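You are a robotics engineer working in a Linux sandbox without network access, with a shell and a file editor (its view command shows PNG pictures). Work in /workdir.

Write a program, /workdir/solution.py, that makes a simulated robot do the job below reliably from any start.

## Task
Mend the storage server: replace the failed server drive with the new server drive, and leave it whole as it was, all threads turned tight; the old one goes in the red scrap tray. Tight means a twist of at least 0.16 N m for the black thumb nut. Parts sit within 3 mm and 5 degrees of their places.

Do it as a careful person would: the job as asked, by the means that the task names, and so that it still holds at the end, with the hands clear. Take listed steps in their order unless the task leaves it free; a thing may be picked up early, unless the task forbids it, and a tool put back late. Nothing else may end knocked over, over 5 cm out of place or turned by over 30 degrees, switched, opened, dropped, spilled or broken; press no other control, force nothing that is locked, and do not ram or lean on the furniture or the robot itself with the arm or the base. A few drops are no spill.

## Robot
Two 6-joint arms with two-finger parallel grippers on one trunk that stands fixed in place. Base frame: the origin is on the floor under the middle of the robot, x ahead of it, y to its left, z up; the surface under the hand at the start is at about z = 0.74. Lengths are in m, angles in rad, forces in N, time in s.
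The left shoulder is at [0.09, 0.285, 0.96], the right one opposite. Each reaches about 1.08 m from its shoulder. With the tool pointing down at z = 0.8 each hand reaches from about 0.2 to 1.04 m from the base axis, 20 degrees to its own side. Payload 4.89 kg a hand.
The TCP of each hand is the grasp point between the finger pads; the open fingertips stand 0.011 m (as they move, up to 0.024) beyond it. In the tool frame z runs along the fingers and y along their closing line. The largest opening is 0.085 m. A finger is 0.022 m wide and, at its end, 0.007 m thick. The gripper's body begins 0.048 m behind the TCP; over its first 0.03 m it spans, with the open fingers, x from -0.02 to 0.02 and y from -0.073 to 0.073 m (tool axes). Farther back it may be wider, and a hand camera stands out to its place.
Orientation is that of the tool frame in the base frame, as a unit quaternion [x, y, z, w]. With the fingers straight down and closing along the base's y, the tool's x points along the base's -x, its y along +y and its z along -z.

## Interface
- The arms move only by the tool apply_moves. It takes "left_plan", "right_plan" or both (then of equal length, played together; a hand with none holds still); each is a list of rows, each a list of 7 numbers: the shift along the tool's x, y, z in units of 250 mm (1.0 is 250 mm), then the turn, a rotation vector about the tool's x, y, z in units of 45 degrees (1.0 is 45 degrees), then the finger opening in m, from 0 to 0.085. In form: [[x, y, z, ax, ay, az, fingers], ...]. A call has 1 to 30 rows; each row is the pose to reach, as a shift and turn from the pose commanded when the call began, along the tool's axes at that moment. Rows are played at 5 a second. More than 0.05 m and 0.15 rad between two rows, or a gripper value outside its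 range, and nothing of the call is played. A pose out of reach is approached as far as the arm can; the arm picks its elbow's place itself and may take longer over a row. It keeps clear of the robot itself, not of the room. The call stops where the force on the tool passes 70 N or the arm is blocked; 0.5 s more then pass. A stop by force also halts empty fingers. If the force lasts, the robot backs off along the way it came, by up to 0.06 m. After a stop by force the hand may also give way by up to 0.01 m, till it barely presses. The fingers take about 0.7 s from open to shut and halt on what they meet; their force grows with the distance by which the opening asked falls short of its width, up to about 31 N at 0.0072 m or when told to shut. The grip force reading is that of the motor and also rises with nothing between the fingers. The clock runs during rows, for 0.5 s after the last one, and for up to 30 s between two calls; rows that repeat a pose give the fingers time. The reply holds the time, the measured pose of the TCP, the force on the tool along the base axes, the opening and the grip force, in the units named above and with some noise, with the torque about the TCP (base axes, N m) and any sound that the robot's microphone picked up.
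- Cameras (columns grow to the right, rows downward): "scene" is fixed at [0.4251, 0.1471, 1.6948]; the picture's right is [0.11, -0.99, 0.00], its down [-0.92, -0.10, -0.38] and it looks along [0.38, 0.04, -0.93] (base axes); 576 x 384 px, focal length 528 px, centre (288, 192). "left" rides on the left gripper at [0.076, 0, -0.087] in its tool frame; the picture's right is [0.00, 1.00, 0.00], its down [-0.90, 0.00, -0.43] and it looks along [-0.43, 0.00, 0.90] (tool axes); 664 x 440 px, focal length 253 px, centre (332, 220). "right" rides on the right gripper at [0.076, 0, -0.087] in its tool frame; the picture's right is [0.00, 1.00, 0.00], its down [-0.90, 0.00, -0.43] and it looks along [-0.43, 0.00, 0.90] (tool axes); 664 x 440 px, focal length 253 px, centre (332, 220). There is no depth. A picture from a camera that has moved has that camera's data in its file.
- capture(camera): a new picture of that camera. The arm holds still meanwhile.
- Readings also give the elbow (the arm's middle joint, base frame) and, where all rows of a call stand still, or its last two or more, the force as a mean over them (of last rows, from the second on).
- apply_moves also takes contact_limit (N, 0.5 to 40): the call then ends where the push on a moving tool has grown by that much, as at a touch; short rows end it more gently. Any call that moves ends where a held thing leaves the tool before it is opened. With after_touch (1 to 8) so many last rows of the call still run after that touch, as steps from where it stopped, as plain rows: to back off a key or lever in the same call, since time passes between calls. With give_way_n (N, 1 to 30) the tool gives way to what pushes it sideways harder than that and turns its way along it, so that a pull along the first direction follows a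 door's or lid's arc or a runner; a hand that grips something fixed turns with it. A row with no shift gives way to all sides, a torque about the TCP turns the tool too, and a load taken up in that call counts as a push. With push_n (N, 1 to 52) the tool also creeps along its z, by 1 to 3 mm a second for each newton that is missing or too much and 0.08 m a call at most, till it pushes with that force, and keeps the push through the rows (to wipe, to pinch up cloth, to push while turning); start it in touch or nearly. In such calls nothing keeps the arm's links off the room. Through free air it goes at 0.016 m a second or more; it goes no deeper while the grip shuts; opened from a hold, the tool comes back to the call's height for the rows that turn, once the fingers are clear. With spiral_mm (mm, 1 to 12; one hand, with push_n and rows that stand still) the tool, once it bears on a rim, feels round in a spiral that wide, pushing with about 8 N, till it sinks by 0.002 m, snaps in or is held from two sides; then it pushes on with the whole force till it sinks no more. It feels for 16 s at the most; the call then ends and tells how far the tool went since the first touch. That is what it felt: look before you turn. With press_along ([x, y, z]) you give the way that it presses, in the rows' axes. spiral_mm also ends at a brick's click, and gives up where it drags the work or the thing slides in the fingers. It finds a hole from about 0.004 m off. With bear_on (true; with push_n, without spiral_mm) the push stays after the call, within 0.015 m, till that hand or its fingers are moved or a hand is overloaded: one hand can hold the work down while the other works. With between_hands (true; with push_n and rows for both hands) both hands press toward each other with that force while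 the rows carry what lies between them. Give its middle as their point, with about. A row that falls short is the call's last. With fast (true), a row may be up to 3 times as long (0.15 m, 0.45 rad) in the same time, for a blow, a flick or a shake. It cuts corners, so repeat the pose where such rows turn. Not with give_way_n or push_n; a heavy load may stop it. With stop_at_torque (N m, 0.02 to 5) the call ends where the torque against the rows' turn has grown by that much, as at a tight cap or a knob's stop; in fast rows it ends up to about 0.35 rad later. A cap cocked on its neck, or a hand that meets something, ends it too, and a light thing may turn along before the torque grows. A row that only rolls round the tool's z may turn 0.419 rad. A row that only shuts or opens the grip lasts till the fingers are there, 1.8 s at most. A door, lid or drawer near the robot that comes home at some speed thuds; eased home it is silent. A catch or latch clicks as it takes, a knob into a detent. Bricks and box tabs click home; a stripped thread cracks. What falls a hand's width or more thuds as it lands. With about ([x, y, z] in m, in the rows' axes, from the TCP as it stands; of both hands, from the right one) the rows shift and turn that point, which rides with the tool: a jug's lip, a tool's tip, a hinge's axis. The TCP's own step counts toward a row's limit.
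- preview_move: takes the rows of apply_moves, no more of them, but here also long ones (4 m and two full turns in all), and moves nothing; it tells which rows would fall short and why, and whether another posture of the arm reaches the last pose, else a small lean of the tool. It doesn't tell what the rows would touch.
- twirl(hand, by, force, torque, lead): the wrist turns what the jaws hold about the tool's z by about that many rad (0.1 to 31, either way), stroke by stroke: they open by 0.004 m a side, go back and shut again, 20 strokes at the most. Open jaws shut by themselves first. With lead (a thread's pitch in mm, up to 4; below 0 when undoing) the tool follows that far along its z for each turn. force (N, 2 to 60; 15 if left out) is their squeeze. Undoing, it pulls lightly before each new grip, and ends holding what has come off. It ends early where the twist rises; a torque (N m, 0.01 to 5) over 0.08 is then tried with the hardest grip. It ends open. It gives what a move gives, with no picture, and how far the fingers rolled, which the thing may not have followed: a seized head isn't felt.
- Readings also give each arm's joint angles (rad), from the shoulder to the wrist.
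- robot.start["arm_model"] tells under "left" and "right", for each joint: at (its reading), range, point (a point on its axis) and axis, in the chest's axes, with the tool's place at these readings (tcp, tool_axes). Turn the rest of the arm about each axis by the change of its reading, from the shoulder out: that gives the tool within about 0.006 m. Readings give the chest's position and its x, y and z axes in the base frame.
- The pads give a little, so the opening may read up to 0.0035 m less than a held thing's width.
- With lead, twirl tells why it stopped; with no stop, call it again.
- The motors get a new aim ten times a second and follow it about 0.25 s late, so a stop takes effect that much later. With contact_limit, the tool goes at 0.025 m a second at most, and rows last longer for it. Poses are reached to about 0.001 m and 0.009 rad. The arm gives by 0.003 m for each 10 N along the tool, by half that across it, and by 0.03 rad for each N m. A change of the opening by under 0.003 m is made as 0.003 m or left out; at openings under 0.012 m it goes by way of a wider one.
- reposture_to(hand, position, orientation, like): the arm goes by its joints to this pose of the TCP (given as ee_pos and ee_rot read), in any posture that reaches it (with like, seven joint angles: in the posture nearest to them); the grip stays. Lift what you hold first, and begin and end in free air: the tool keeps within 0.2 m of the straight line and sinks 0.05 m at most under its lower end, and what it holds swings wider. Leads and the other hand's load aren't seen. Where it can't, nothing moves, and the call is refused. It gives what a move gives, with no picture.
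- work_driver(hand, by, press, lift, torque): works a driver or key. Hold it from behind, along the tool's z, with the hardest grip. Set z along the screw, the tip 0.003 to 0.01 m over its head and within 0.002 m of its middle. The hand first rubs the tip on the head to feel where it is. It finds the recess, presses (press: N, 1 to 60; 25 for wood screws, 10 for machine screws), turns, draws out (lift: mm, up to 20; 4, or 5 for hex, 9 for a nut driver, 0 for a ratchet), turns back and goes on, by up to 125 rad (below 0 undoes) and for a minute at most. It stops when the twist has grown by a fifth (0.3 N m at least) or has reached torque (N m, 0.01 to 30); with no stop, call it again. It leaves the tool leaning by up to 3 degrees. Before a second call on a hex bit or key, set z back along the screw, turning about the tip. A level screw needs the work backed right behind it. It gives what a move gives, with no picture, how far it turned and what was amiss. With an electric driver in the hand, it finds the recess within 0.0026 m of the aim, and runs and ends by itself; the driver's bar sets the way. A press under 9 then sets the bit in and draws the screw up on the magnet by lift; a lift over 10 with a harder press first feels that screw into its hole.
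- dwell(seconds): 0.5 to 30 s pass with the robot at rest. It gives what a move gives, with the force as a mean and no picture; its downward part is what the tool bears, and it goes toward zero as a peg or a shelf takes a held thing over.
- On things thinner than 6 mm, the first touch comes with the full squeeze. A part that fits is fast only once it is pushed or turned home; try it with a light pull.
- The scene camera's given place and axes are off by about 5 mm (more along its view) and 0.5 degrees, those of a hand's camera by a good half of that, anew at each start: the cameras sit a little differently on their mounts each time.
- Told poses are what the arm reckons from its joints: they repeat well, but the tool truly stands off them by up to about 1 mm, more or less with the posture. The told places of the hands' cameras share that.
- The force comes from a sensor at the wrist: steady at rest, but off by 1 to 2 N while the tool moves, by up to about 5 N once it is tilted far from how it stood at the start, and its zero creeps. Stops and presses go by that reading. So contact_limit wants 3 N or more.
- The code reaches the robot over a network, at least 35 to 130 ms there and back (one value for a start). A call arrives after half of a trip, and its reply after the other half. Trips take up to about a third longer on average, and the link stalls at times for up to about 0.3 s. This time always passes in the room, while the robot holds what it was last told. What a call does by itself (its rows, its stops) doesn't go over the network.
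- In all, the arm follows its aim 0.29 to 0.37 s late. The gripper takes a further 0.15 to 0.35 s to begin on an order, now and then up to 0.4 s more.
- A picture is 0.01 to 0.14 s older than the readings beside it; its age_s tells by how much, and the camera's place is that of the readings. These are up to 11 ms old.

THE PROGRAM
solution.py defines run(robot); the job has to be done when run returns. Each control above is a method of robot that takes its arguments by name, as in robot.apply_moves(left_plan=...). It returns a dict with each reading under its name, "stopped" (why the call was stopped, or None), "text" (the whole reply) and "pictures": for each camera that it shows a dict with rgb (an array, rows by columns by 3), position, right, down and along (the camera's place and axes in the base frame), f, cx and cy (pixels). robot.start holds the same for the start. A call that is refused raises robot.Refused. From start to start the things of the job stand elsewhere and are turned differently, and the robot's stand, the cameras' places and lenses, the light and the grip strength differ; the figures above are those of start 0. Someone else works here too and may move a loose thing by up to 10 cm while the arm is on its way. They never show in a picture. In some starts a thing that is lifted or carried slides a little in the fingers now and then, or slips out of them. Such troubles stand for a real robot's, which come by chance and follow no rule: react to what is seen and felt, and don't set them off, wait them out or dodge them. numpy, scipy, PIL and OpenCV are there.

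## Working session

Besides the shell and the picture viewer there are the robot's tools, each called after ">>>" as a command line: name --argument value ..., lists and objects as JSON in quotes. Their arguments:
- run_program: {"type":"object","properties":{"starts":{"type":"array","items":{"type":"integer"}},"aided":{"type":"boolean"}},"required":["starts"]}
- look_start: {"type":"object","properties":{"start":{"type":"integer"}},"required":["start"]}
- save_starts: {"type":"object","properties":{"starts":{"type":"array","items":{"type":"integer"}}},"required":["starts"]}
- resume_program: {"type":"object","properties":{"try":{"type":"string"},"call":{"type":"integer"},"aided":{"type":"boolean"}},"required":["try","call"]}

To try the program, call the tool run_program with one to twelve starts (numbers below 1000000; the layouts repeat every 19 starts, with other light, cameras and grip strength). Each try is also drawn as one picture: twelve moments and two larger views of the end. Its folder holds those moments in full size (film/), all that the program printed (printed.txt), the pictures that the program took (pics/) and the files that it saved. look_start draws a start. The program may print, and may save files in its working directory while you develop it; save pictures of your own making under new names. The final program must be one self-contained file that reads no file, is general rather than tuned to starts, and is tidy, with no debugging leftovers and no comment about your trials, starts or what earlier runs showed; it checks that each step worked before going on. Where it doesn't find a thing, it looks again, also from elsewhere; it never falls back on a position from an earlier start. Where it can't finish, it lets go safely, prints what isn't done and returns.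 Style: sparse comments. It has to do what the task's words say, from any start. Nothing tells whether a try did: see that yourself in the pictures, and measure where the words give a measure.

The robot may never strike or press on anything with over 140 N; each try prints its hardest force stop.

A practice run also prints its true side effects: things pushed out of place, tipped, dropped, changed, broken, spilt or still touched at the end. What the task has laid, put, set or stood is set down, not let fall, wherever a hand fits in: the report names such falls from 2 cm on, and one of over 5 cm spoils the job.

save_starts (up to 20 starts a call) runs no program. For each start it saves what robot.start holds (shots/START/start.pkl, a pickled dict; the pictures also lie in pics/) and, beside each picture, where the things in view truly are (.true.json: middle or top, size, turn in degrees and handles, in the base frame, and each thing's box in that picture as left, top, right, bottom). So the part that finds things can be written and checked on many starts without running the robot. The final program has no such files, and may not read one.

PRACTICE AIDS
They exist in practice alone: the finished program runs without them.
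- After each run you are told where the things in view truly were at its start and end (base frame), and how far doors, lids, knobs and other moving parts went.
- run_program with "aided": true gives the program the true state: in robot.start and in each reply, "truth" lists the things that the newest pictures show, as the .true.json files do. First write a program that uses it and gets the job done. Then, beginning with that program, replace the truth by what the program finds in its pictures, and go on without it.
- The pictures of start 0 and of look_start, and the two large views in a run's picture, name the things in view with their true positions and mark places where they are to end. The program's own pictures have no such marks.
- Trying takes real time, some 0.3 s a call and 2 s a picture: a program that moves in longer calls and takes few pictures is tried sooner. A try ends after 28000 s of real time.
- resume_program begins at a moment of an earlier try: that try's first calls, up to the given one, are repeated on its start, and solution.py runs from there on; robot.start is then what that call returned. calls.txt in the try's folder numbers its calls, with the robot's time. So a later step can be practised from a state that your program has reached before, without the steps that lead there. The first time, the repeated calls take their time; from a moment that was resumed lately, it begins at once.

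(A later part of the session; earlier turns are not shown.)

>>> run_program --starts '[69,70,71,72]' --aided true

```text
start 69: the program ran to its end; ended at 1629 s after 575 calls; force stops 0; side effects: none; picture: runs/035_start69/film.png
truly, at the start (base frame, m): storage server middle [0.55, -0.074, 0.804], turned -117.0 degrees; server hood middle [0.55, -0.074, 0.844], turned -117.0 degrees; server drive middle [0.741, 0.111, 0.794], turned -105.0 degrees; black thumb nut middle [0.583, -0.012, 0.867], turned -117.0 degrees; black thumb nut middle [0.518, -0.136, 0.867], turned -117.0 degrees; red scrap tray top [0.735, -0.166, 0.744], turned -16.0 degrees; tall thumb nut middle [0.608, 0.233, 0.763], turned 90.0 degrees; tall thumb nut middle [0.653, 0.233, 0.763], turned 90.0 degrees; socket frame middle [0.494, 0.257, 0.751], turned -90.0 degrees; blue heat sink middle [0.562, 0.263, 0.752], turned -82.0 degrees; tall thumb nut middle [0.698, 0.233, 0.763], turned 90.0 degrees; gold heat sink middle [0.554, 0.337, 0.756], turned -94.0 degrees; cooler tray middle [0.61, 0.293, 0.748], turned -90.0 degrees; processor middle [0.492, 0.339, 0.755], turned 0.0 degrees; cooler fan middle [0.62, 0.329, 0.751], turned -95.0 degrees; tall thumb nut middle [0.743, 0.233, 0.763], turned 90.0 degrees
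truly, at the end (base frame, m): storage server middle [0.55, -0.074, 0.804], turned -117.0 degrees; server hood middle [0.522, 0.097, 0.774], turned -162.0 degrees; server drive middle [0.571, -0.034, 0.8], turned -117.0 degrees; server drive middle [0.557, -0.061, 0.8], turned -117.0 degrees; server drive middle [0.627, 0.176, 0.783], turned -156.0 degrees; server drive middle [0.53, -0.114, 0.8], turned -117.0 degrees; black thumb nut middle [0.451, -0.194, 0.749], turned -157.0 degrees; black thumb nut middle [0.511, -0.226, 0.749], turned -137.0 degrees; failed server drive middle [0.752, -0.013, 0.79], turned -74.0 degrees; red scrap tray top [0.739, -0.163, 0.744], turned -16.0 degrees; charger box middle [0.508, -0.514, 0.757], turned -2.0 degrees; processor middle [0.492, 0.339, 0.755], turned 0.0 degrees; mouse box middle [0.508, -0.609, 0.758], turned 3.0 degrees; gold heat sink middle [0.554, 0.337, 0.756], turned -94.0 degrees; memory box middle [0.618, -0.529, 0.75], turned -87.0 degrees; mainboard middle [0.625, 0.545, 0.762], turned -90.0 degrees
135@616 DROP new drive (742.1 111.1 948.7 | -14.7)
137@620 fitting the new drive: the new drive slipped out of the fingers
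200@793 fitting the new drive: something is in the way
237@883 DROP new drive (664.0 111.8 985.9 | -74.8)
239@887 fitting the new drive: the new drive slipped out of the fingers
328@1099 fitting the new drive: the new drive is not to be seen
372@1200 fitting the new drive: it is not to be seen
432@1335 fitting the new drive: the new drive is not to be seen
463@1403 fitting the new drive: it is not to be seen
530@1527 fitting the new drive: it does not keep still
574@1624 fitting the new drive: it is not to be seen
575@1628 Not done: fitting the new drive, checking the drives

start 70: the program ran to its end; ended at 4526 s after 1548 calls; force stops 0; side effects: none; picture: runs/035_start70/film.png
truly, at the start (base frame, m): storage server middle [0.724, 0.065, 0.804], turned -89.0 degrees; server hood middle [0.724, 0.065, 0.844], turned -89.0 degrees; server drive middle [0.742, 0.211, 0.794], turned -88.0 degrees; black thumb nut middle [0.723, 0.135, 0.867], turned -89.0 degrees; black thumb nut middle [0.725, -0.005, 0.867], turned -89.0 degrees; red scrap tray top [0.74, -0.123, 0.744], turned -90.0 degrees; tall thumb nut middle [0.658, 0.333, 0.763], turned 90.0 degrees; socket frame middle [0.544, 0.357, 0.751], turned -90.0 degrees; gold heat sink middle [0.604, 0.437, 0.756], turned -94.0 degrees; blue heat sink middle [0.612, 0.363, 0.752], turned -82.0 degrees; processor middle [0.542, 0.439, 0.755], turned 0.0 degrees; tall thumb nut middle [0.703, 0.333, 0.763], turned 90.0 degrees; cooler tray middle [0.66, 0.393, 0.748], turned -90.0 degrees; cooler fan middle [0.67, 0.429, 0.751], turned -95.0 degrees; tall thumb nut middle [0.748, 0.333, 0.763], turned 90.0 degrees; copper heat sink middle [0.766, 0.425, 0.76], turned -87.0 degrees
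truly, at the end (base frame, m): storage server middle [0.724, 0.065, 0.804], turned -89.0 degrees; server hood middle [0.594, 0.063, 0.774], turned -89.0 degrees; server drive middle [0.723, 0.11, 0.8], turned -89.0 degrees; server drive middle [0.724, 0.08, 0.8], turned -89.0 degrees; server drive middle [0.535, 0.225, 0.745], turned 96.0 degrees; server drive middle [0.725, 0.02, 0.8], turned -89.0 degrees; black thumb nut middle [0.624, 0.194, 0.749], turned -142.0 degrees; black thumb nut middle [0.613, -0.066, 0.749], turned -150.0 degrees; failed server drive middle [0.74, -0.123, 0.749], turned 172.0 degrees; red scrap tray top [0.74, -0.124, 0.744], turned -90.0 degrees; processor middle [0.542, 0.439, 0.755], turned 0.0 degrees; mouse box middle [0.558, -0.509, 0.758], turned 3.0 degrees; charger box middle [0.558, -0.414, 0.757], turned -2.0 degrees; socket frame middle [0.544, 0.357, 0.751], turned -90.0 degrees; gold heat sink middle [0.604, 0.437, 0.756], turned -94.0 degrees; blue heat sink middle [0.612, 0.363, 0.752], turned -82.0 degrees
truly, parts that move: brown carton left bottom flap turns from 90 (shut) to 0 (open) degrees: 0 at the start, 0 to 0 on the way, 0 at the end
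113@567 DROP failed drive (723.1 50.2 971.6 | 0.7)
115@572 scrapping the failed drive: the failed drive slipped out of the fingers
187@760 DROP new drive (679.6 50.0 986.6 | 0.9)
189@763 fitting the new drive: the new drive slipped out of the fingers
341@1185 fitting the new drive: the new drive slipped out of the fingers
497@1618 fitting the new drive: the new drive slipped out of the fingers
620@1957 fitting the new drive: the new drive slipped out of the fingers
808@2475 fitting the new drive: the new drive slipped out of the fingers
1001@3013 fitting the new drive: the new drive does not settle
1194@3544 fitting the new drive: the new drive does not settle
1387@4080 fitting the new drive: the new drive does not settle
1545@4518 fitting the new drive: the new drive slipped out of the fingers
1548@4526 Not done: fitting the new drive, checking the drives

start 71: the program ran to its end; ended at 2875 s after 967 calls; force stops 0; side effects: ss failed was dropped, not set down; picture: runs/035_start71/film.png
truly, at the start (base frame, m): storage server middle [0.651, -0.085, 0.804], turned -63.0 degrees; server hood middle [0.651, -0.085, 0.844], turned -63.0 degrees; server drive middle [0.619, 0.078, 0.794], turned -94.0 degrees; black thumb nut middle [0.619, -0.023, 0.867], turned -63.0 degrees; black thumb nut middle [0.683, -0.147, 0.867], turned -63.0 degrees; red scrap tray top [0.69, -0.273, 0.744], turned -90.0 degrees; red scrap tray middle [0.69, -0.273, 0.754], turned -90.0 degrees; tall thumb nut middle [0.608, 0.183, 0.763], turned 90.0 degrees; socket frame middle [0.494, 0.207, 0.751], turned -90.0 degrees; blue heat sink middle [0.562, 0.213, 0.752], turned -82.0 degrees; gold heat sink middle [0.554, 0.287, 0.756], turned -94.0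 degrees; processor middle [0.492, 0.289, 0.755], turned 0.0 degrees; tall thumb nut middle [0.653, 0.183, 0.763], turned 90.0 degrees; cooler tray middle [0.61, 0.243, 0.748], turned -90.0 degrees; cooler fan middle [0.62, 0.279, 0.751], turned -95.0 degrees; tall thumb nut middle [0.698, 0.183, 0.763], turned 90.0 degrees
truly, at the end (base frame, m): storage server middle [0.651, -0.085, 0.804], turned -63.0 degrees; server hood middle [0.52, -0.114, 0.774], turned -63.0 degrees; server drive middle [0.631, -0.045, 0.8], turned -63.0 degrees; server drive middle [0.644, -0.072, 0.8], turned -63.0 degrees; server drive middle [0.619, 0.078, 0.794], turned -94.0 degrees; server drive middle [0.671, -0.125, 0.8], turned -63.0 degrees; black thumb nut middle [0.5, 0.026, 0.749], turned -134.0 degrees; black thumb nut middle [0.561, -0.244, 0.749], turned -106.0 degrees; failed server drive middle [0.666, -0.094, 0.83], turned -63.0 degrees; charger box middle [0.508, -0.564, 0.757], turned -2.0 degrees; processor middle [0.492, 0.289, 0.755], turned 0.0 degrees; mouse box middle [0.508, -0.659, 0.758], turned 3.0 degrees; gold heat sink middle [0.554, 0.287, 0.756], turned -94.0 degrees; memory box middle [0.618, -0.579, 0.75], turned -87.0 degrees; return label middle [0.743, -0.604, 0.815], turned -90.0 degrees; cooler fan middle [0.62, 0.279, 0.751], turned -95.0 degrees
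112@585 DROP failed drive (657.1 -99.1 986.0 | 26.6)
114@590 scrapping the failed drive: the failed drive slipped out of the fingers
224@883 scrapping the failed drive: the failed drive is not to be seen
333@1175 scrapping the failed drive: the failed drive is not to be seen
432@1436 scrapping the failed drive: the failed drive is not to be seen
541@1733 scrapping the failed drive: the failed drive is not to be seen
650@2025 scrapping the failed drive: the failed drive is not to be seen
749@2284 scrapping the failed drive: the failed drive is not to be seen
857@2573 scrapping the failed drive: the failed drive is not to be seen
966@2871 scrapping the failed drive: the failed drive is not to be seen
967@2875 Not done: scrapping the failed drive, fitting the new drive, checking the drives

start 72: the program ran to its end; ended at 1870 s after 623 calls; force stops 0; side effects: none; picture: runs/035_start72/film.png
truly, at the start (base frame, m): storage server middle [0.693, -0.03, 0.804], turned -95.0 degrees; server hood middle [0.693, -0.03, 0.844], turned -95.0 degrees; server drive middle [0.806, 0.139, 0.794], turned -84.0 degrees; black thumb nut middle [0.698, 0.04, 0.867], turned -95.0 degrees; black thumb nut middle [0.687, -0.099, 0.867], turned -95.0 degrees; red scrap tray top [0.84, -0.223, 0.744], turned -90.0 degrees; socket frame middle [0.644, 0.257, 0.751], turned -90.0 degrees; processor middle [0.642, 0.339, 0.755], turned 0.0 degrees; gold heat sink middle [0.704, 0.337, 0.756], turned -94.0 degrees; blue heat sink middle [0.712, 0.263, 0.752], turned -82.0 degrees; tall thumb nut middle [0.758, 0.233, 0.763], turned 90.0 degrees; cooler tray middle [0.76, 0.293, 0.748], turned -90.0 degrees; cooler fan middle [0.77, 0.329, 0.751],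 turned -95.0 degrees; tall thumb nut middle [0.803, 0.233, 0.763], turned 90.0 degrees; charger box middle [0.658, -0.514, 0.757], turned -2.0 degrees; tall thumb nut middle [0.848, 0.233, 0.763], turned 90.0 degrees
truly, at the end (base frame, m): storage server middle [0.693, -0.03, 0.804], turned -95.0 degrees; server hood middle [0.652, -0.18, 0.774], turned -5.0 degrees; server drive middle [0.696, 0.015, 0.8], turned -95.0 degrees; server drive middle [0.694, -0.015, 0.8], turned -95.0 degrees; server drive middle [0.711, 0.067, 0.79], turned -89.0 degrees; server drive middle [0.689, -0.075, 0.8], turned -95.0 degrees; black thumb nut middle [0.603, 0.111, 0.749], turned -105.0 degrees; black thumb nut middle [0.662, 0.13, 0.749], turned 139.0 degrees; failed server drive middle [0.835, -0.227, 0.749], turned 170.0 degrees; red scrap tray top [0.843, -0.223, 0.744], turned -90.0 degrees; charger box middle [0.658, -0.514, 0.757], turned -2.0 degrees; processor middle [0.642, 0.339, 0.755], turned 0.0 degrees; mouse box middle [0.658, -0.609, 0.758], turned 3.0 degrees; gold heat sink middle [0.704, 0.337, 0.756], turned -94.0 degrees
115@609 DROP failed drive (691.3 -45.4 946.0 | -4.8)
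117@613 scrapping the failed drive: the failed drive slipped out of the fingers
177@762 DROP new drive (712.3 66.7 985.6 | 1.1)
179@766 fitting the new drive: the new drive slipped out of the fingers
229@886 fitting the new drive: something is in the way
279@1010 fitting the new drive: something is in the way
329@1135 fitting the new drive: something is in the way
400@1312 fitting the new drive: something is in the way
450@1435 fitting the new drive: something is in the way
500@1561 fitting the new drive: something is in the way
550@1686 fitting the new drive: something is in the way
621@1864 fitting the new drive: something is in the way
623@1870 Not done: fitting the new drive, checking the drives
```

```bash
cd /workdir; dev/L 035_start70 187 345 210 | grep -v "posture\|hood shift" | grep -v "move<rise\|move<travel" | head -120
```

```text
 190 765 l jaws<release<back_off (680.0 49.3 987.0 | 0.8) ln 12 F [ 0.1 0.2 -0.5] w 14.8 g 0
 193 770 LOOK v047 hood(594 63 774|1) drive(630 17 809|163 tilt 109)
 195 774 LOOK v048 
 197 776 LOOK v049 
 199 780 LOOK v050 
 199 780 loose_drive 66 middle [628.4 16.4 808.4] tilt 110 z-axis [-0.5 -0.8 -0.3] y-axis [-0.1 -0.3 0.9]
 202 794 LOOK v051 
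 204 797 LOOK v052 
 206 799 LOOK v053 
 208 803 LOOK v054 
 208 803 loose_drive 57 middle [628.7 16.7 808.1] tilt 110 z-axis [-0.5 -0.8 -0.3] y-axis [-0.1 -0.3 0.9]
 208 803 ROOMIEST left (606.9 -16.6 807.4 | 57.8) ln 35 roll 5 w 70 room 5.7 ease 0.180
 210 821 l move<lower<pinch (599.3 -32.3 843.1 | 57.6) ln 35 F [ 1. 1.2 -0.2] w 85.1 g 0
 211 823 l move<lower<pinch (599.2 -32.5 832.5 | 57.6) ln 35 F [0.3 1.5 0. ] w 85.1 g 0
 212 828 l move<pinch<recover_drive (607.1 -16.6 807.6 | 58.1) ln 35 F [0.9 0.7 0. ] w 85.1 g 0
 213 830 l jaws<grasp<pinch (607.0 -16.7 807.9 | 58.0) ln 35 F [0.3 0.9 0.6] w 70.0 g 38 HELD drive [-34. -0. 22.] tilt 109
 214 833 l move<is_caught<recover_drive (607.0 -16.4 827.2 | 58.1) ln 35 F [ 0.9 1. -1.9] w 70.0 g 38 HELD drive [-34. -0. 23.] tilt 109
 214 833 ROOMIEST left (533.8 185.1 757.4 | 90.8) ln 15 roll 0 w 70 room 8.6 ease 0.371
 217 843 l move<lower<set_down (534.3 185.3 842.4 | 90.6) ln 15 F [ 0.3 0.5 -0.6] w 70.0 g 38 HELD drive [-33. -1. 23.] tilt 89
 218 847 l move<lower<set_down (534.0 185.5 775.1 | 90.6) ln 15 F [ 0.4 0.7 -0.6] w 70.0 g 37 HELD drive [-34. -0. 22.] tilt 89
 219 850 l move<touch<set_down (534.3 184.8 758.2 | 90.7) ln 15 F [0.5 0.4 0.4] w 70.0 g 38 HELD drive [-34. -1. 22.] tilt 89 touch
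 220 852 l jaws<set_down<put_drive (534.3 184.9 758.3 | 90.8) ln 15 F [0.1 0.5 0.2] w 85.1 g 0
 221 854 l move<put_drive<recover_drive (534.0 176.3 792.6 | 90.8) ln 15 F [ 0.1 0.8 -0.3] w 85.1 g 0
 224 859 LOOK v055 drive(535 223 745|187 tilt 90)
 226 862 LOOK v056 
 228 865 LOOK v057 
 230 868 LOOK v058 
 230 868 loose_drive 96 middle [533.3 222.1 745. ] tilt 90 z-axis [ 0. -1. -0.] y-axis [-0. -0. 1.]
 233 882 LOOK v059 
 235 885 LOOK v060 
 237 887 LOOK v061 
 239 891 LOOK v062 
 239 891 loose_drive 93 middle [533.5 222.2 744.3] tilt 91 z-axis [ 0. -1. -0.] y-axis [-0. -0. 1.]
 239 891 ROOMIEST left (533.4 222.1 755.8 | -89.4) ln -1 roll 0 w 70 room 6.4 ease 0.421
 241 906 l move<lower<pinch (533.4 221.7 844.2 | -89.4) ln -1 F [-0.6 0.3 0.1] w 85.1 g 0
 242 909 l move<lower<pinch (533.2 221.6 785.7 | -89.4) ln -1 F [-0.1 -0.2 0.7] w 85.1 g 0
 243 914 l move<pinch<recover_drive (533.0 221.8 756.0 | -89.4) ln -1 F [0.1 0.6 0.3] w 85.1 g 0
 244 916 l jaws<grasp<pinch (533.0 221.8 756.3 | -89.4) ln -1 F [ 0.1 -0.5 2.8] w 70.0 g 38 HELD drive [ 1. 1. 11.] tilt 90
 245 919 l move<is_caught<recover_drive (532.7 221.9 775.5 | -89.4) ln -1 F [-0.6 0.5 -2.2] w 70.0 g 38 HELD drive [ 1. 1. 12.] tilt 90
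 245 919 ROOMIEST left (533.5 222.3 756.1 | -89.2) roll 0 w 70 room 7.0 ease 0.420
 248 928 l move<lower<set_down (534.0 223.0 841.9 | -89.4) F [-0.6 0.2 -0.5] w 70.0 g 37 HELD drive [ 1. 1. 11.] tilt 89
 249 932 l move<lower<set_down (533.1 222.8 773.8 | -89.4) F [-0.5 0.2 -0.5] w 70.0 g 38 HELD drive [ 1. 1. 12.] tilt 89
 250 935 l move<touch<set_down (533.5 222.8 756.9 | -89.4) F [-0.1 -0.3 -0.1] w 70.0 g 37 HELD drive [ 1. 0. 12.] tilt 89 touch
 251 936 l jaws<set_down<put_drive (533.5 222.8 756.9 | -89.4) F [-0.5 0.3 -0.1] w 85.1 g 0
 252 938 l move<put_drive<recover_drive (533.7 222.8 792.2 | -89.4) F [-0.1 0.1 -0.5] w 85.1 g 0
 256 948 LOOK v063 drive(534 224 745|187 tilt 90)
 258 952 LOOK v064 
 260 954 LOOK v065 
 262 958 LOOK v066 
 262 958 loose_drive 91 middle [532.6 222.9 744.7] tilt 91 z-axis [ 0. -1. -0.] y-axis [ 0. -0. 1.]
 265 971 LOOK v067 
 267 974 LOOK v068 
 269 976 LOOK v069 
 271 980 LOOK v070 
 271 980 loose_drive 98 middle [532.7 223.1 744.9] tilt 91 z-axis [ 0. -1. -0.] y-axis [-0. -0. 1.]
 271 980 ROOMIEST left (532.7 223.0 756.4 | -89.3) ln -1 roll 0 w 70 room 7.1 ease 0.421
 273 994 l move<lower<pinch (532.7 222.4 841.9 | -89.5) ln -1 F [ 0. 0. -0.1] w 85.1 g 0
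 274 997 l move<lower<pinch (532.8 222.3 786.4 | -89.5) ln -1 F [-0.5 0.3 0.3] w 85.1 g 0
 275 1002 l move<pinch<recover_drive (532.8 222.4 756.2 | -89.0) F [-0.4 0.3 0.2] w 85.1 g 0
 276 1004 l jaws<grasp<pinch (532.7 222.4 756.4 | -89.0) F [-0.3 0.4 0.3] w 70.0 g 38 HELD drive [ 1. 0. 11.] tilt 90
 277 1007 l move<is_caught<recover_drive (532.6 222.6 776.5 | -89.0) F [-0.7 -0.1 -1.3] w 70.0 g 37 HELD drive [ 1. 1. 12.] tilt 90
 277 1007 ROOMIEST left (533.9 222.0 755.5 | -89.1) roll 0 w 70 room 6.5 ease 0.420
 280 1016 l move<lower<set_down (534.0 221.7 844.3 | -89.0) F [-0.4 0.4 -0.7] w 70.0 g 38 HELD drive [ 1. 1. 11.] tilt 90
 281 1020 l move<lower<set_down (534.6 221.8 773.4 | -89.0) F [-0.2 0.2 -0.9] w 70.0 g 37 HELD drive [ 1. 0. 11.] tilt 89
 282 1024 l move<touch<set_down (534.7 222.0 756.4 | -89.0) F [-0.4 0.4 -1.5] w 70.0 g 38 HELD drive [ 1. 0. 11.] tilt 90 touch
 283 1025 l jaws<set_down<put_drive (534.7 222.0 756.4 | -89.0) F [-0.1 -0.1 -0.4] w 85.1 g 0
 284 1027 l move<put_drive<recover_drive (534.1 222.1 791.8 | -89.0) F [-0.4 0. -0.7] w 85.1 g 0
 288 1037 LOOK v071 drive(535 223 745|188 tilt 90)
 290 1040 LOOK v072 
 292 1043 LOOK v073 
 294 1046 LOOK v074 
 294 1046 loose_drive 88 middle [533.8 222.2 744.8] tilt 91 z-axis [ 0. -1. -0.] y-axis [-0. -0. 1.]
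 297 1060 LOOK v075 
 299 1063 LOOK v076 
 301 1065 LOOK v077 
 303 1069 LOOK v078 
 303 1069 loose_drive 93 middle [534.1 222.4 744.3] tilt 91 z-axis [ 0. -1. -0.] y-axis [-0. -0. 1.]
 303 1069 ROOMIEST left (534.0 222.3 755.6 | -89.0) ln -1 roll 0 w 70 room 6.3 ease 0.419
 305 1083 l move<lower<pinch (533.8 221.7 844.0 | -88.9) ln -1 F [-0.9 0.5 0.1] w 85.1 g 0
 306 1086 l move<lower<pinch (533.9 221.6 786.0 | -88.9) ln -1 F [-0.2 -0.2 0.1] w 85.1 g 0
 307 1091 l move<pinch<recover_drive (534.2 221.5 756.1 | -88.9) ln -1 F [-0.1 0.5 0.3] w 85.1 g 0
 308 1093 l jaws<grasp<pinch (534.2 221.4 756.4 | -88.9) ln -1 F [-1.8 0.3 3.2] w 70.0 g 38 HELD drive [ 1. 1. 11.] tilt 90
 309 1096 l move<is_caught<recover_drive (533.9 221.7 775.4 | -88.9) ln -1 F [ 0.1 0.1 -1.8] w 70.0 g 37 HELD drive [ 2. 1. 11.] tilt 90
 309 1096 ROOMIEST left (534.1 221.8 756.1 | -89.1) roll 0 w 70 room 7.1 ease 0.419
 312 1105 l move<lower<set_down (534.1 222.0 842.1 | -89.4) F [-0.3 0.3 -0.9] w 70.0 g 38 HELD drive [ 2. 1. 11.] tilt 89
 313 1109 l move<lower<set_down (534.5 221.1 773.7 | -89.4) F [-0.3 0.1 -0.9] w 70.0 g 37 HELD drive [ 2. 1. 12.] tilt 89
 314 1113 l move<touch<set_down (534.2 221.2 757.2 | -89.4) F [-0.4 0.1 1.7] w 70.0 g 38 HELD drive [ 2. 1. 11.] tilt 89 touch
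 315 1114 l jaws<set_down<put_drive (534.2 221.2 757.3 | -89.4) F [-0.2 0.4 0.1] w 85.1 g 0
 316 1116 l move<put_drive<recover_drive (534.4 221.2 792.1 | -89.4) F [ 0.1 0.3 -0.6] w 85.1 g 0
 320 1126 LOOK v079 
 322 1129 LOOK v080 
 324 1132 LOOK v081 
 326 1135 LOOK v082 
 326 1135 loose_drive 91 middle [533.4 221.8 744.9] tilt 90 z-axis [ 0. -1. -0.] y-axis [ 0. -0. 1.]
 329 1149 LOOK v083 
 331 1153 LOOK v084 
 333 1155 LOOK v085 
 335 1158 LOOK v086 
 335 1158 loose_drive 96 middle [533.8 221.9 745. ] tilt 91 z-axis [ 0. -1. -0.] y-axis [-0. -0. 1.]
 335 1158 ROOMIEST left (533.7 221.8 756.6 | -89.4) ln -1 roll 0 w 70 room 7.4 ease 0.419
 337 1172 l move<lower<pinch (533.6 221.8 842.4 | -89.4) ln -1 F [-0.2 0.1 0.6] w 85.1 g 0
 338 1176 l move<lower<pinch (533.8 221.5 786.6 | -89.4) ln -1 F [-1. 0.5 -0.2] w 85.1 g 0
 339 1180 l move<pinch<recover_drive (534.0 221.7 756.9 | -89.4) ln -1 F [-0.4 0.7 0.2] w 85.1 g 0
 340 1183 l jaws<grasp<pinch (534.1 221.7 757.1 | -89.4) ln -1 F [-0.2 0.5 0.4] w 70.0 g 37 HELD drive [ 1. 1. 12.] tilt 90
 341 1185 l move<is_caught<recover_drive (534.0 221.8 776.1 | -89.4) ln -1 F [-0.5 0.4 -0.4] w 56.0 g 2 stopped in row 11 (left hand): the held thing left the tool; the commanded pose is now the measured one
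 342 1187 l jaws<release<back_off (533.9 221.7 776.0 | -89.4) ln -1 F [-0.1 0. -0.6] w 71.7 g 0
```

```bash
cd /workdir; dev/L 035_start69 105 440 200 | grep -v "posture\|hood shift" | grep -v "move<rise\|move<travel\|LOOK v[0-9]* $" | head -150
```

```text
 105 547 see_case (550.6 -74.6 857.7 | -27.6) 
 106 548 r move<approach<pull_drive (543.7 -87.9 880.5 | 62.7) F [-1.4 0.7 0.7] w 85.3 g 0
 107 551 r move<lower<approach (544.0 -88.0 845.7 | 62.7) F [-0.4 0.4 0.3] w 85.3 g 0
 108 553 r jaws<grasp<pull_drive (543.7 -87.8 846.0 | 62.7) F [-0.4 0.4 -0.1] w 69.9 g 42 HELD drive [ 1. 1. 46.] tilt 0
 109 556 r move<pull_drive<drive_out (543.7 -87.9 857.7 | 62.7) F [-0.9 1.1 -1.7] w 69.9 g 41 HELD drive [ 0. -0. 46.] tilt 0 heard: pop
 110 559 r move<pull_drive<drive_out (543.5 -88.2 923.0 | 62.7) F [-0.6 0.5 -0.9] w 69.9 g 40 HELD drive [-0. -0. 46.] tilt 0
 113 564 LOOK v026 failed_drive(773 -168 935|-90)
 113 564 see_tray (735.3 -166.2 767.7 | 74.4) 
 115 572 r move<lower<lay_drive (736.7 -163.3 894.6 | 74.5) ln 29 F [ 0.9 1.7 -0.8] w 69.9 g 40 HELD drive [ 0. 0. 46.] tilt 28
 116 575 r move<lower<lay_drive (736.2 -162.6 855.3 | 74.6) ln 28 F [ 2.2 2.5 -0.2] w 69.9 g 41 HELD drive [-0. 1. 46.] tilt 28
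 117 575 LOOK v027 failed_drive(741 -141 815|-16 tilt 28)
 117 575 redness 1.00
 118 580 r move<touch<lay_drive (736.3 -162.1 830.3 | 74.5) ln 29 F [1.5 2.2 0.8] w 69.9 g 40 HELD drive [ 0. 0. 46.] tilt 29 touch
 119 585 r lay_drive<drive_out<logged (724.2 -206.2 768.3 | 74.0) ln 29 F [0.6 1.9 3.1] w 69.9 g 41 HELD drive [-26. 1. 30.] tilt 83
 120 587 r jaws<lay_drive<drive_out (724.0 -206.3 768.2 | 73.9) ln 29 F [1.3 2.5 0.3] w 80.0 g 0
 123 594 LOOK v028 failed_drive(734 -171 749|172 tilt 90) tray(736 -164 754|74)
 123 594 see_tray (736.8 -163.9 767.7 | 74.3) 
 124 594 redness 0.18
 127 602 see_spare (741.9 111.4 843.7 | -14.8) 
 128 606 l move<lower<approach (742.7 111.5 881.2 | -14.8) ln 12 F [-0.4 0.2 0. ] w 30.4 g 0
 129 607 l move<approach<pick_spare (742.7 111.5 881.2 | -14.8) ln 12 F [-0.1 -0.1 0.1] w 30.4 g 0
 130 607 see_spare (742.3 111.1 843.7 | -14.7) 
 131 608 l move<approach<pick_spare (742.7 111.5 881.2 | -14.8) ln 12 F [-0.1 -0.3 0. ] w 30.4 g 0
 132 611 l move<lower<approach (742.1 110.8 845.1 | -14.8) ln 12 F [-0.5 0. 0.2] w 30.4 g 0
 133 612 l jaws<grasp<pick_spare (742.2 111.2 845.1 | -14.2) ln 11 F [-0.5 0.5 0. ] w 9.6 g 40 HELD drive [11. -0. 50.] tilt 0
 134 615 l move<pick_spare<drive_in (741.8 111.3 895.1 | -14.2) ln 11 F [-0.4 -0.1 -1.5] w 9.6 g 41 HELD drive [11. -0. 50.] tilt 0
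 138 622 l jaws<release<back_off (742.1 111.2 950.5 | -14.3) ln 12 F [-0.1 -0.3 -0.7] w 14.8 g 0
 141 627 LOOK v032 drive(727 115 801|-16 tilt 53)
 147 636 loose_drive 84 middle [ 736.1 -171.6 746.5] tilt 92 z-axis [-0.3 -1. -0. ] y-axis [-0. -0. 1.]
 156 660 loose_drive 97 middle [ 734.2 -171.7 748. ] tilt 91 z-axis [-0.3 -1. -0. ] y-axis [-0. -0. 1.]
 156 660 ROOMIEST right (732.8 -176.5 762.1 | 73.9) ln 46 roll 0 w 70 room -12.0 ease 0.300
 159 679 r move<lower<pinch (726.7 -197.0 842.8 | 73.6) ln 46 F [2.1 2.6 0. ] w 85.3 g 0
 160 683 r move<lower<pinch (726.4 -196.7 782.3 | 74.1) ln 47 F [ 1.4 2.7 -0.6] w 85.3 g 0
 161 688 r move<pinch<recover_drive (732.7 -176.8 761.5 | 74.1) ln 47 F [ 1.8 3. -0.8] w 85.3 g 0
 162 690 r jaws<grasp<pinch (732.5 -176.9 763.3 | 74.1) ln 47 F [2.1 1.9 3.3] w 69.9 g 40 HELD drive [ 6. 0. 15.] tilt 90
 163 693 r move<is_caught<recover_drive (732.5 -176.1 781.8 | 74.2) ln 47 F [ 1.8 2.9 -1.9] w 69.9 g 40 HELD drive [ 6. 0. 15.] tilt 90
 163 693 ROOMIEST right (747.3 1.0 794.8 | 106.6) ln -45 roll 0 w 70 room 47.1 ease 0.057
 166 704 r move<lower<set_down (748.1 0.9 855.3 | 106.6) ln -45 F [-1.6 -2.8 -2.6] w 69.9 g 40 HELD drive [ 6. 0. 15.] tilt 1
 167 707 r move<lower<set_down (747.0 1.1 812.6 | 106.6) ln -45 F [-2.7 -3.1 -2.5] w 69.9 g 40 HELD drive [ 6. 0. 15.] tilt 1
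 168 708 r move<touch<set_down (747.5 0.9 808.1 | 106.6) ln -45 F [-1.7 -3. -2.4] w 69.9 g 40 HELD drive [ 5. 1. 15.] tilt 1 touch
 169 710 r jaws<set_down<put_drive (747.6 0.9 808.8 | 106.6) ln -45 F [-1.7 -3.7 -0.8] w 85.3 g 0
 170 712 r move<put_drive<recover_drive (740.2 24.7 833.7 | 106.6) ln -45 F [-2.1 -3. -1.7] w 85.3 g 0
 173 717 LOOK v040 drive(728 114 801|-16 tilt 56) failed_drive(752 -13 790|17) tray(739 -163 754|74)
 179 726 loose_drive 94 middle [728.1 114.2 799.9] tilt 55 z-axis [-0.8 0.2 0.6] y-axis [ 0.3 1. -0. ]
 188 750 loose_drive 70 middle [727.7 114.3 800.2] tilt 55 z-axis [-0.8 0.2 0.6] y-axis [ 0.3 1. -0. ]
 188 750 ROOMIEST left (734.3 113.0 832.5 | -16.2) ln 25 roll 0 w 9 room 31.8 ease 0.282
 190 765 l move<lower<pinch (722.3 117.4 859.6 | -16.4) ln 25 F [-1. -0.1 0.5] w 28.7 g 0
 191 770 l move<pinch<recover_drive (734.7 113.1 832.2 | -15.9) ln 25 F [-1.3 0.2 0.3] w 28.7 g 0
 192 771 l jaws<grasp<pinch (734.7 113.0 832.1 | -15.8) ln 25 F [-1.1 -0.2 0.3] w 9.6 g 41 HELD drive [20. 0. 26.] tilt 56
 193 774 l move<is_caught<recover_drive (734.3 113.2 852.5 | -15.9) ln 25 F [-1.1 0.2 -1.2] w 9.6 g 41 HELD drive [20. -0. 25.] tilt 56
 193 774 ROOMIEST left (740.7 15.7 801.9 | 16.9) ln -30 roll 0 w 10 room 26.5 ease 0.034
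 196 785 l move<lower<set_down (735.0 18.2 887.3 | 16.8) ln -30 F [-0.1 0.4 -3.1] w 9.6 g 40 HELD drive [20. -0. 26.] tilt 1
 197 789 l move<lower<set_down (740.2 15.2 828.6 | 16.8) ln -30 F [-0.4 0.1 -0.9] w 9.6 g 41 HELD drive [20. -0. 26.] tilt 1 touch
 198 790 l move<lower<set_down (740.7 16.4 832.4 | 16.9) ln -30 F [-0.1 0.3 -3.1] w 9.6 g 40 HELD drive [20. -1. 26.] tilt 0
 199 791 l move<lower<set_down (740.9 16.0 828.6 | 16.8) ln -30 F [-0.8 0.1 -1.3] w 9.6 g 41 HELD drive [20. -0. 26.] tilt 0 touch
 200 793 l move<lower<set_down (739.9 16.4 832.0 | 17.0) ln -30 F [-0.5 -0.2 -3.1] w 9.6 g 41 HELD drive [20. -1. 26.] tilt 0
 201 795 ROOMIEST left (848.2 219.3 801.9 | -118.1) ln -30 roll 0 w 10 room 44.9 ease 0.133
 203 805 l move<lower<set_down (847.9 219.6 863.0 | -118.1) ln -30 F [-1.3 -0.1 0. ] w 9.6 g 41 HELD drive [20. -0. 25.] tilt 0
 204 808 l move<lower<set_down (847.7 219.3 820.0 | -118.3) ln -30 F [-1.3 0.1 0.4] w 9.6 g 41 HELD drive [19. 0. 25.] tilt 0
 205 812 l move<touch<set_down (848.2 219.0 802.4 | -118.2) ln -30 F [-1.2 -0.1 0.7] w 9.6 g 41 HELD drive [19. -0. 26.] tilt 0 touch
 206 813 l jaws<set_down<put_drive (848.2 219.1 802.5 | -118.2) ln -30 F [-1.6 0.1 1.1] w 28.4 g 0
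 207 815 l move<put_drive<recover_drive (839.9 203.7 832.7 | -118.2) ln -30 F [-1. 0.1 0.6] w 28.4 g 0
 211 826 LOOK v048 drive(862 245 790|242) failed_drive(752 -13 790|16)
 217 835 loose_drive 102 middle [861.7 246.2 789.8] tilt 1 z-axis [ 0. -0. 1.] y-axis [ 0.9 -0.5 -0. ]
 226 856 loose_drive 115 middle [862.1 246.2 790. ] tilt 0 z-axis [ 0. -0. 1.] y-axis [ 0.9 -0.5 -0. ]
 228 865 see_spare (862.2 245.3 840.0 | -117.7) 
 229 869 l move<lower<approach (862.0 244.9 877.3 | -117.7) ln 11 F [ 0. 0.3 -0.8] w 29.9 g 0
 230 870 l move<approach<pick_spare (862.0 245.0 877.4 | -117.7) ln 11 F [-0.7 0.3 -0.8] w 29.9 g 0
 231 870 see_spare (862.2 245.3 840.0 | -117.8) 
 232 872 l move<approach<pick_spare (862.4 246.2 876.3 | -117.7) ln 11 F [-0.4 0.3 -0.6] w 29.9 g 0
 233 874 l move<lower<approach (861.9 245.2 841.9 | -117.7) ln 11 F [ 0. 0.2 -0.6] w 29.9 g 0
 234 876 l jaws<grasp<pick_spare (861.9 245.4 842.1 | -117.8) ln 11 F [ 0.2 0.1 -0.7] w 9.6 g 41 HELD drive [10. 0. 51.] tilt 0
 235 878 l move<pick_spare<drive_in (862.0 245.2 891.8 | -117.8) ln 11 F [-0.1 0.5 -2.4] w 9.6 g 41 HELD drive [10. -0. 51.] tilt 0
 240 888 l jaws<release<back_off (664.0 111.5 987.9 | -74.8) ln 12 F [-0.1 0.1 -1.1] w 14.8 g 0
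 243 895 LOOK v058 drive(627 176 783|-66 tilt 81)
 249 904 loose_drive 58 middle [753.6 -11.6 791.5] tilt 1 z-axis [-0. 0. 1.] y-axis [-0.3 1. -0. ]
 258 931 loose_drive 4 middle [497.6 -22. 867.9] tilt 126 z-axis [ 0.6 -0.5 -0.6] y-axis [ 0.5 0.8 -0.2]
 260 942 see_case (550.6 -74.4 857.7 | -27.6) 
 270 958 loose_drive 7 middle [545.5 -85.3 804.7] tilt 31 z-axis [0.2 0.5 0.9] y-axis [ 0.4 0.8 -0.5]
 272 968 see_case (550.3 -74.5 857.7 | -27.6) 
 282 984 loose_drive 3 middle [720.6 73.7 812.5] tilt 131 z-axis [ 0.5 0.6 -0.7] y-axis [-0.2 -0.7 -0.7]
 284 993 see_case (550.7 -74.4 857.7 | -27.6) 
 294 1011 loose_drive 20 middle [845.1 475.4 805.9] tilt 157 z-axis [-0.3 0.2 -0.9] y-axis [ 0.9 0.5 -0.2]
 303 1034 loose_drive 5 middle [683.5 790.1 766.2] tilt 111 z-axis [-0.3 0.9 -0.4] y-axis [-0.1 -0.4 -0.9]
 306 1050 see_case (550.7 -74.2 857.7 | -27.5) 
 316 1066 loose_drive 30 middle [562.8 -46.6 802.2] tilt 18 z-axis [-0.1 -0.3 1. ] y-axis [0.4 0.9 0.3]
 325 1088 loose_drive 9 middle [636.9 323. 775.5] tilt 62 z-axis [-0.5 -0.7 0.5] y-axis [0. 0.5 0.8]
 327 1099 see_case (550.6 -74.3 857.7 | -27.6) 
 337 1116 loose_drive 13 middle [602.1 451.7 801.9] tilt 8 z-axis [0.1 0.1 1. ] y-axis [-0.1 1. -0.1]
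 340 1133 see_case (550.7 -74.0 857.7 | -27.6) 
 350 1149 loose_drive 55 middle [628.6 176.2 781.2] tilt 81 z-axis [-0.4 0.9 0.2] y-axis [0.9 0.4 0.1]
 359 1173 loose_drive 57 middle [754.2 -12.5 790.3] tilt 0 z-axis [ 0. -0. 1.] y-axis [-0.3 1. 0. ]
 362 1189 see_spare None 
 364 1191 see_spare None 
 366 1193 see_spare None 
 368 1196 see_spare None 
 370 1198 see_spare None 
 372 1200 see_spare None 
 380 1213 loose_drive 5 middle [576.4 -29.7 758.8] tilt 90 z-axis [-0.9 0.5 -0. ] y-axis [-0.2 -0.4 -0.9]
 382 1224 see_case (550.3 -74.6 857.7 | -27.5) 
 392 1240 loose_drive 9 middle [636.4 536.6 773.4] tilt 118 z-axis [ 0.4 0.8 -0.5] y-axis [ 0. -0.5 -0.8]
 394 1250 see_case (550.7 -74.3 857.7 | -27.6) 
 404 1266 loose_drive 18 middle [851.2 106.5 774.9] tilt 95 z-axis [ 0.1 1. -0.1] y-axis [ 0.8 -0.1 -0.6]
 406 1276 see_case (550.6 -74.1 857.7 | -27.6) 
 416 1294 loose_drive 19 middle [843.8 473.7 806.7] tilt 157 z-axis [-0.3 0.2 -0.9] y-axis [ 0.9 0.5 -0.2]
 419 1309 see_case (550.5 -74.6 857.7 | -27.6) 
 429 1325 loose_drive 7 middle [558.7 -58.2 818. ] tilt 159 z-axis [ 0.1 0.3 -0.9] y-axis [0.4 0.8 0.4]
 431 1335 see_case (550.6 -74.3 857.7 | -27.6) 
```

```bash
cd /workdir; ls -la --time-style=full-iso runs/035_start*/log.txt runs/035_start*/film.png; dev/L 035_start71 108 230 200 | grep -v "posture\|hood shift" | grep -v "move<rise\|move<travel\|LOOK v[0-9]* $" | head -50; echo; dev/L 035_start72 110 235 200 | grep -v "posture\|hood shift" | grep -v "move<rise\|move<travel\|LOOK v[0-9]* $" | head -70
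```

```text
-rw-r--r-- 1 agent agent 1777539 1970-01-01 00:00:00.000000000 +0000 runs/035_start69/film.png
-rw-r--r-- 1 agent agent   52128 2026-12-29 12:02:39.758387825 +0000 runs/035_start69/log.txt
-rw-r--r-- 1 agent agent 1581390 1970-01-01 00:00:00.000000000 +0000 runs/035_start70/film.png
-rw-r--r-- 1 agent agent  155510 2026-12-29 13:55:52.639070034 +0000 runs/035_start70/log.txt
-rw-r--r-- 1 agent agent 1375805 1970-01-01 00:00:00.000000000 +0000 runs/035_start71/film.png
-rw-r--r-- 1 agent agent   78232 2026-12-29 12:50:56.954531280 +0000 runs/035_start71/log.txt
-rw-r--r-- 1 agent agent 1629125 1970-01-01 00:00:00.000000000 +0000 runs/035_start72/film.png
-rw-r--r-- 1 agent agent   54791 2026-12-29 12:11:13.890412404 +0000 runs/035_start72/log.txt
 108 575 r move<lower<approach (657.7 -99.2 845.7 | -63.3) F [ 0.2 -0.5 0.1] w 85.1 g 0
 109 577 r jaws<grasp<pull_drive (658.2 -99.2 846.1 | -63.4) F [-0.5 -0.6 2.7] w 70.0 g 39 HELD drive [ 1. 0. 46.] tilt 0
 110 581 r move<pull_drive<drive_out (658.1 -98.9 857.2 | -63.4) F [-0.2 -0.3 -1.2] w 70.0 g 38 HELD drive [ 1. 0. 46.] tilt 0 heard: pop
 111 584 r move<pull_drive<drive_out (658.4 -99.2 922.4 | -63.4) F [-0.3 -0.6 -0.9] w 70.0 g 38 HELD drive [ 1. 0. 46.] tilt 0
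 115 592 r jaws<release<back_off (657.6 -99.2 982.8 | -63.4) F [-0.4 -0.5 0.3] w 14.9 g 0
 118 599 LOOK v026 failed_drive(666 -94 830|27 tilt 37)
 124 609 loose_drive 39 middle [620. 76.1 795.5] tilt 176 z-axis [ 0. -0.1 -1. ] y-axis [ 0.1 1. -0.1]
 133 635 loose_drive 7 middle [637.6 344.3 788.9] tilt 127 z-axis [-0.3 0.8 -0.6] y-axis [ 0.1 -0.6 -0.8]
 136 652 see_case (651.4 -85.4 857.3 | 26.7) 
 146 668 loose_drive 33 middle [619.6 76.9 794.6] tilt 175 z-axis [-0. -0.1 -1. ] y-axis [ 0.1 1. -0.1]
 155 695 loose_drive 21 middle [619.6 78.5 799.7] tilt 179 z-axis [-0. 0. -1.] y-axis [0.1 1. 0. ]
 158 710 see_case (651.3 -85.6 857.3 | 26.6) 
 168 726 loose_drive 41 middle [619.5 77.1 792.6] tilt 176 z-axis [-0. -0.1 -1. ] y-axis [ 0.1 1. -0.1]
 177 753 loose_drive 17 middle [619.6 78.7 799.9] tilt 179 z-axis [-0. 0. -1.] y-axis [0.1 1. 0. ]
 180 768 see_case (651.1 -85.3 857.3 | 26.6) 
 190 788 loose_drive 23 middle [619.4 74.7 789.2] tilt 3 z-axis [ 0. -0.1 1. ] y-axis [-0. 1. 0.1]
 199 813 loose_drive 11 middle [651.2 360.5 782.6] tilt 99 z-axis [-1. 0.2 -0.2] y-axis [-0. 0.6 0.8]
 202 829 see_case (651.4 -85.5 857.3 | 26.6) 
 212 845 loose_drive 49 middle [667.2 -93.5 828.4] tilt 36 z-axis [0.5 0.3 0.8] y-axis [-0.4 0.9 0. ]
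 221 869 loose_drive 33 middle [666.8 -94.9 829.2] tilt 37 z-axis [0.5 0.3 0.8] y-axis [-0.4 0.9 -0. ]
 223 883 see_case (651.2 -85.8 857.3 | 26.7) 

 110 596 r move<approach<pull_drive (691.1 -44.9 880.8 | 85.2) F [-0.4 -0.1 0.1] w 84.8 g 0
 111 599 r move<lower<approach (691.7 -44.4 845.6 | 85.2) F [0. 0. 0.4] w 84.8 g 0
 112 601 r jaws<grasp<pull_drive (691.2 -44.3 845.8 | 85.3) F [0.3 0.4 0.4] w 69.9 g 33 HELD drive [ 1. 0. 46.] tilt 0
 113 605 r move<pull_drive<drive_out (691.8 -44.7 857.4 | 85.3) F [-0.8 -0.3 -1. ] w 69.9 g 34 HELD drive [ 0. -0. 46.] tilt 0 heard: pop
 114 608 r move<pull_drive<drive_out (691.3 -44.7 922.7 | 85.3) F [-0.5 -0.6 -1.7] w 69.9 g 34 HELD drive [ 0. 0. 46.] tilt 0
 118 615 r jaws<release<back_off (691.0 -44.8 942.1 | 85.4) F [ 0.3 -0.2 -0.4] w 14.8 g 0
 121 619 LOOK v026 failed_drive(691 -45 801|-5)
 127 629 loose_drive 23 middle [692.1 -43.4 801.4] tilt 2 z-axis [-0. -0. 1.] y-axis [0.1 1. 0. ]
 136 655 loose_drive 6 middle [807.8 142.5 824.1] tilt 1 z-axis [-0. -0. 1.] y-axis [-0.1 1. 0. ]
 138 670 see_case (692.3 -29.9 857.8 | -4.8) 
 141 674 see_case (692.6 -29.9 857.8 | -4.8) 
 142 677 r move<lower<approach (691.5 -44.8 880.5 | 85.2) F [-0.4 -0.3 0.8] w 85.2 g 0
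 143 679 r move<approach<pull_drive (691.5 -44.8 880.7 | 85.2) F [-0.1 -0.2 0.8] w 85.2 g 0
 144 679 see_case (692.6 -29.9 857.8 | -4.8) 
 145 680 r move<approach<pull_drive (691.5 -44.8 880.6 | 85.2) F [-0.1 -0.1 1. ] w 85.2 g 0
 146 683 r move<lower<approach (690.6 -44.9 845.8 | 85.2) F [-0.7 0.1 0.5] w 85.2 g 0
 147 685 r jaws<grasp<pull_drive (690.6 -44.9 846.1 | 85.2) F [-0.3 0. 0.7] w 69.9 g 34 HELD drive [ 0. -0. 45.] tilt 0
 148 689 r move<pull_drive<drive_out (691.0 -44.7 858.1 | 85.2) F [-0.4 -0.6 -1.7] w 69.9 g 33 HELD drive [ 0. 0. 45.] tilt 0
 149 692 r move<pull_drive<drive_out (690.9 -44.7 923.0 | 85.2) F [-0.4 -0.3 -1.9] w 69.9 g 33 HELD drive [ 0. -0. 45.] tilt 0
 152 697 LOOK v038 failed_drive(877 -219 938|270)
 152 697 see_tray (839.5 -223.0 767.8 | 0.0) 
 155 710 r move<lower<lay_drive (843.9 -227.6 895.8 | 173.2) ln -29 F [-1.7 -0.5 1.1] w 69.9 g 34 HELD drive [-1. -0. 45.] tilt 29
 156 713 r move<lower<lay_drive (843.3 -227.9 855.3 | 173.1) ln -28 F [-2.2 -0.8 1.2] w 69.9 g 34 HELD drive [-0. 1. 45.] tilt 28
 157 713 LOOK v039 failed_drive(864 -231 816|83 tilt 28)
 157 713 redness 1.00
 158 718 r move<touch<lay_drive (843.2 -228.2 829.2 | 173.1) ln -29 F [-2. -0.4 2. ] w 69.9 g 34 HELD drive [-0. 0. 44.] tilt 29 touch
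 159 723 r lay_drive<drive_out<logged (799.5 -222.6 768.3 | 173.2) ln -29 F [-3.3 -0.7 5.3] w 69.9 g 34 HELD drive [26. 0. 29.] tilt 83
 160 725 r jaws<lay_drive<drive_out (799.4 -222.5 768.0 | 173.1) ln -29 F [-2.4 -0.7 1.6] w 80.3 g 0
 164 735 LOOK v040 failed_drive(835 -227 749|260 tilt 90) tray(843 -223 754|0)
 164 735 see_tray (842.4 -222.9 767.8 | 0.1) 
 165 735 redness 0.37
 168 744 see_spare (806.6 138.7 843.8 | 5.4) 
 169 748 l move<lower<approach (806.5 138.0 881.1 | 5.5) ln 11 F [ 1. -1.1 0. ] w 30.4 g 0
 170 749 l move<approach<pick_spare (806.5 138.0 881.2 | 5.5) ln 11 F [ 1. -0.8 -0.1] w 30.4 g 0
 171 749 see_spare (806.2 138.4 843.8 | 5.5) 
 172 751 l move<approach<pick_spare (806.5 138.0 881.1 | 5.5) ln 11 F [ 1. -1.1 -0.4] w 30.4 g 0
 173 754 l move<lower<approach (805.9 138.0 845.7 | 5.5) ln 11 F [ 0.8 -0.4 0.2] w 30.4 g 0
 174 755 l jaws<grasp<pick_spare (806.0 138.0 845.7 | 5.5) ln 11 F [ 1.1 -0.1 0.7] w 9.6 g 34 HELD drive [10. 1. 51.] tilt 0
 175 758 l move<pick_spare<drive_in (805.8 138.2 895.9 | 5.5) ln 11 F [ 1.3 -0.8 -1.1] w 9.6 g 34 HELD drive [10. 1. 51.] tilt 0
 180 768 l jaws<release<back_off (712.1 66.2 987.6 | 0.9) ln 11 F [ 1.3 -0.3 -0.1] w 14.8 g 0
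 183 773 LOOK v044 drive(711 67 790|1)
 189 783 loose_drive 57 middle [ 833.8 -227. 749.2] tilt 90 z-axis [-1. 0.1 -0. ] y-axis [-0. -0. -1.]
 198 808 loose_drive 6 middle [684.2 -56.5 803.4] tilt 22 z-axis [ 0.1 -0.4 0.9] y-axis [0.1 0.9 0.3]
 200 818 see_case (692.2 -30.0 857.8 | -4.8) 
 210 834 loose_drive 50 middle [712. 66.4 789.6] tilt 0 z-axis [-0. 0. 1.] y-axis [-0. 1. -0.]
 219 860 loose_drive 49 middle [711.3 66.1 789.7] tilt 0 z-axis [-0. 0. 1.] y-axis [-0. 1. -0.]
 221 872 see_spare (711.3 66.0 839.7 | 1.0) 
 222 876 l move<lower<approach (711.1 66.5 877.2 | 0.9) ln 11 F [ 0.9 -0.9 -0.4] w 30.4 g 0
 223 878 l move<approach<pick_spare (711.0 66.5 877.1 | 0.9) ln 11 F [ 1.1 -0.5 -0.2] w 30.4 g 0
 224 878 see_spare (711.4 66.2 839.7 | 1.1) 
 225 879 l move<approach<pick_spare (711.0 65.9 876.3 | 0.9) ln 11 F [ 1.1 -0.9 -0.2] w 30.4 g 0
 226 882 l move<lower<approach (711.4 66.1 854.7 | 0.9) ln 11 F [ 1.4 -0.6 0.8] w 30.4 g 0 touch
 227 883 l move<lower<approach (711.3 65.9 858.6 | 0.9) ln 11 F [ 0.7 -0.5 0. ] w 30.4 g 0
 228 884 l move<lower<approach (711.0 65.9 854.6 | 0.8) ln 11 F [ 0.5 -0.4 1.1] w 30.4 g 0 touch
 229 886 l move<lower<approach (711.6 65.9 858.2 | 0.9) ln 11 F [ 0.8 -0.7 -0.5] w 30.4 g 0
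```

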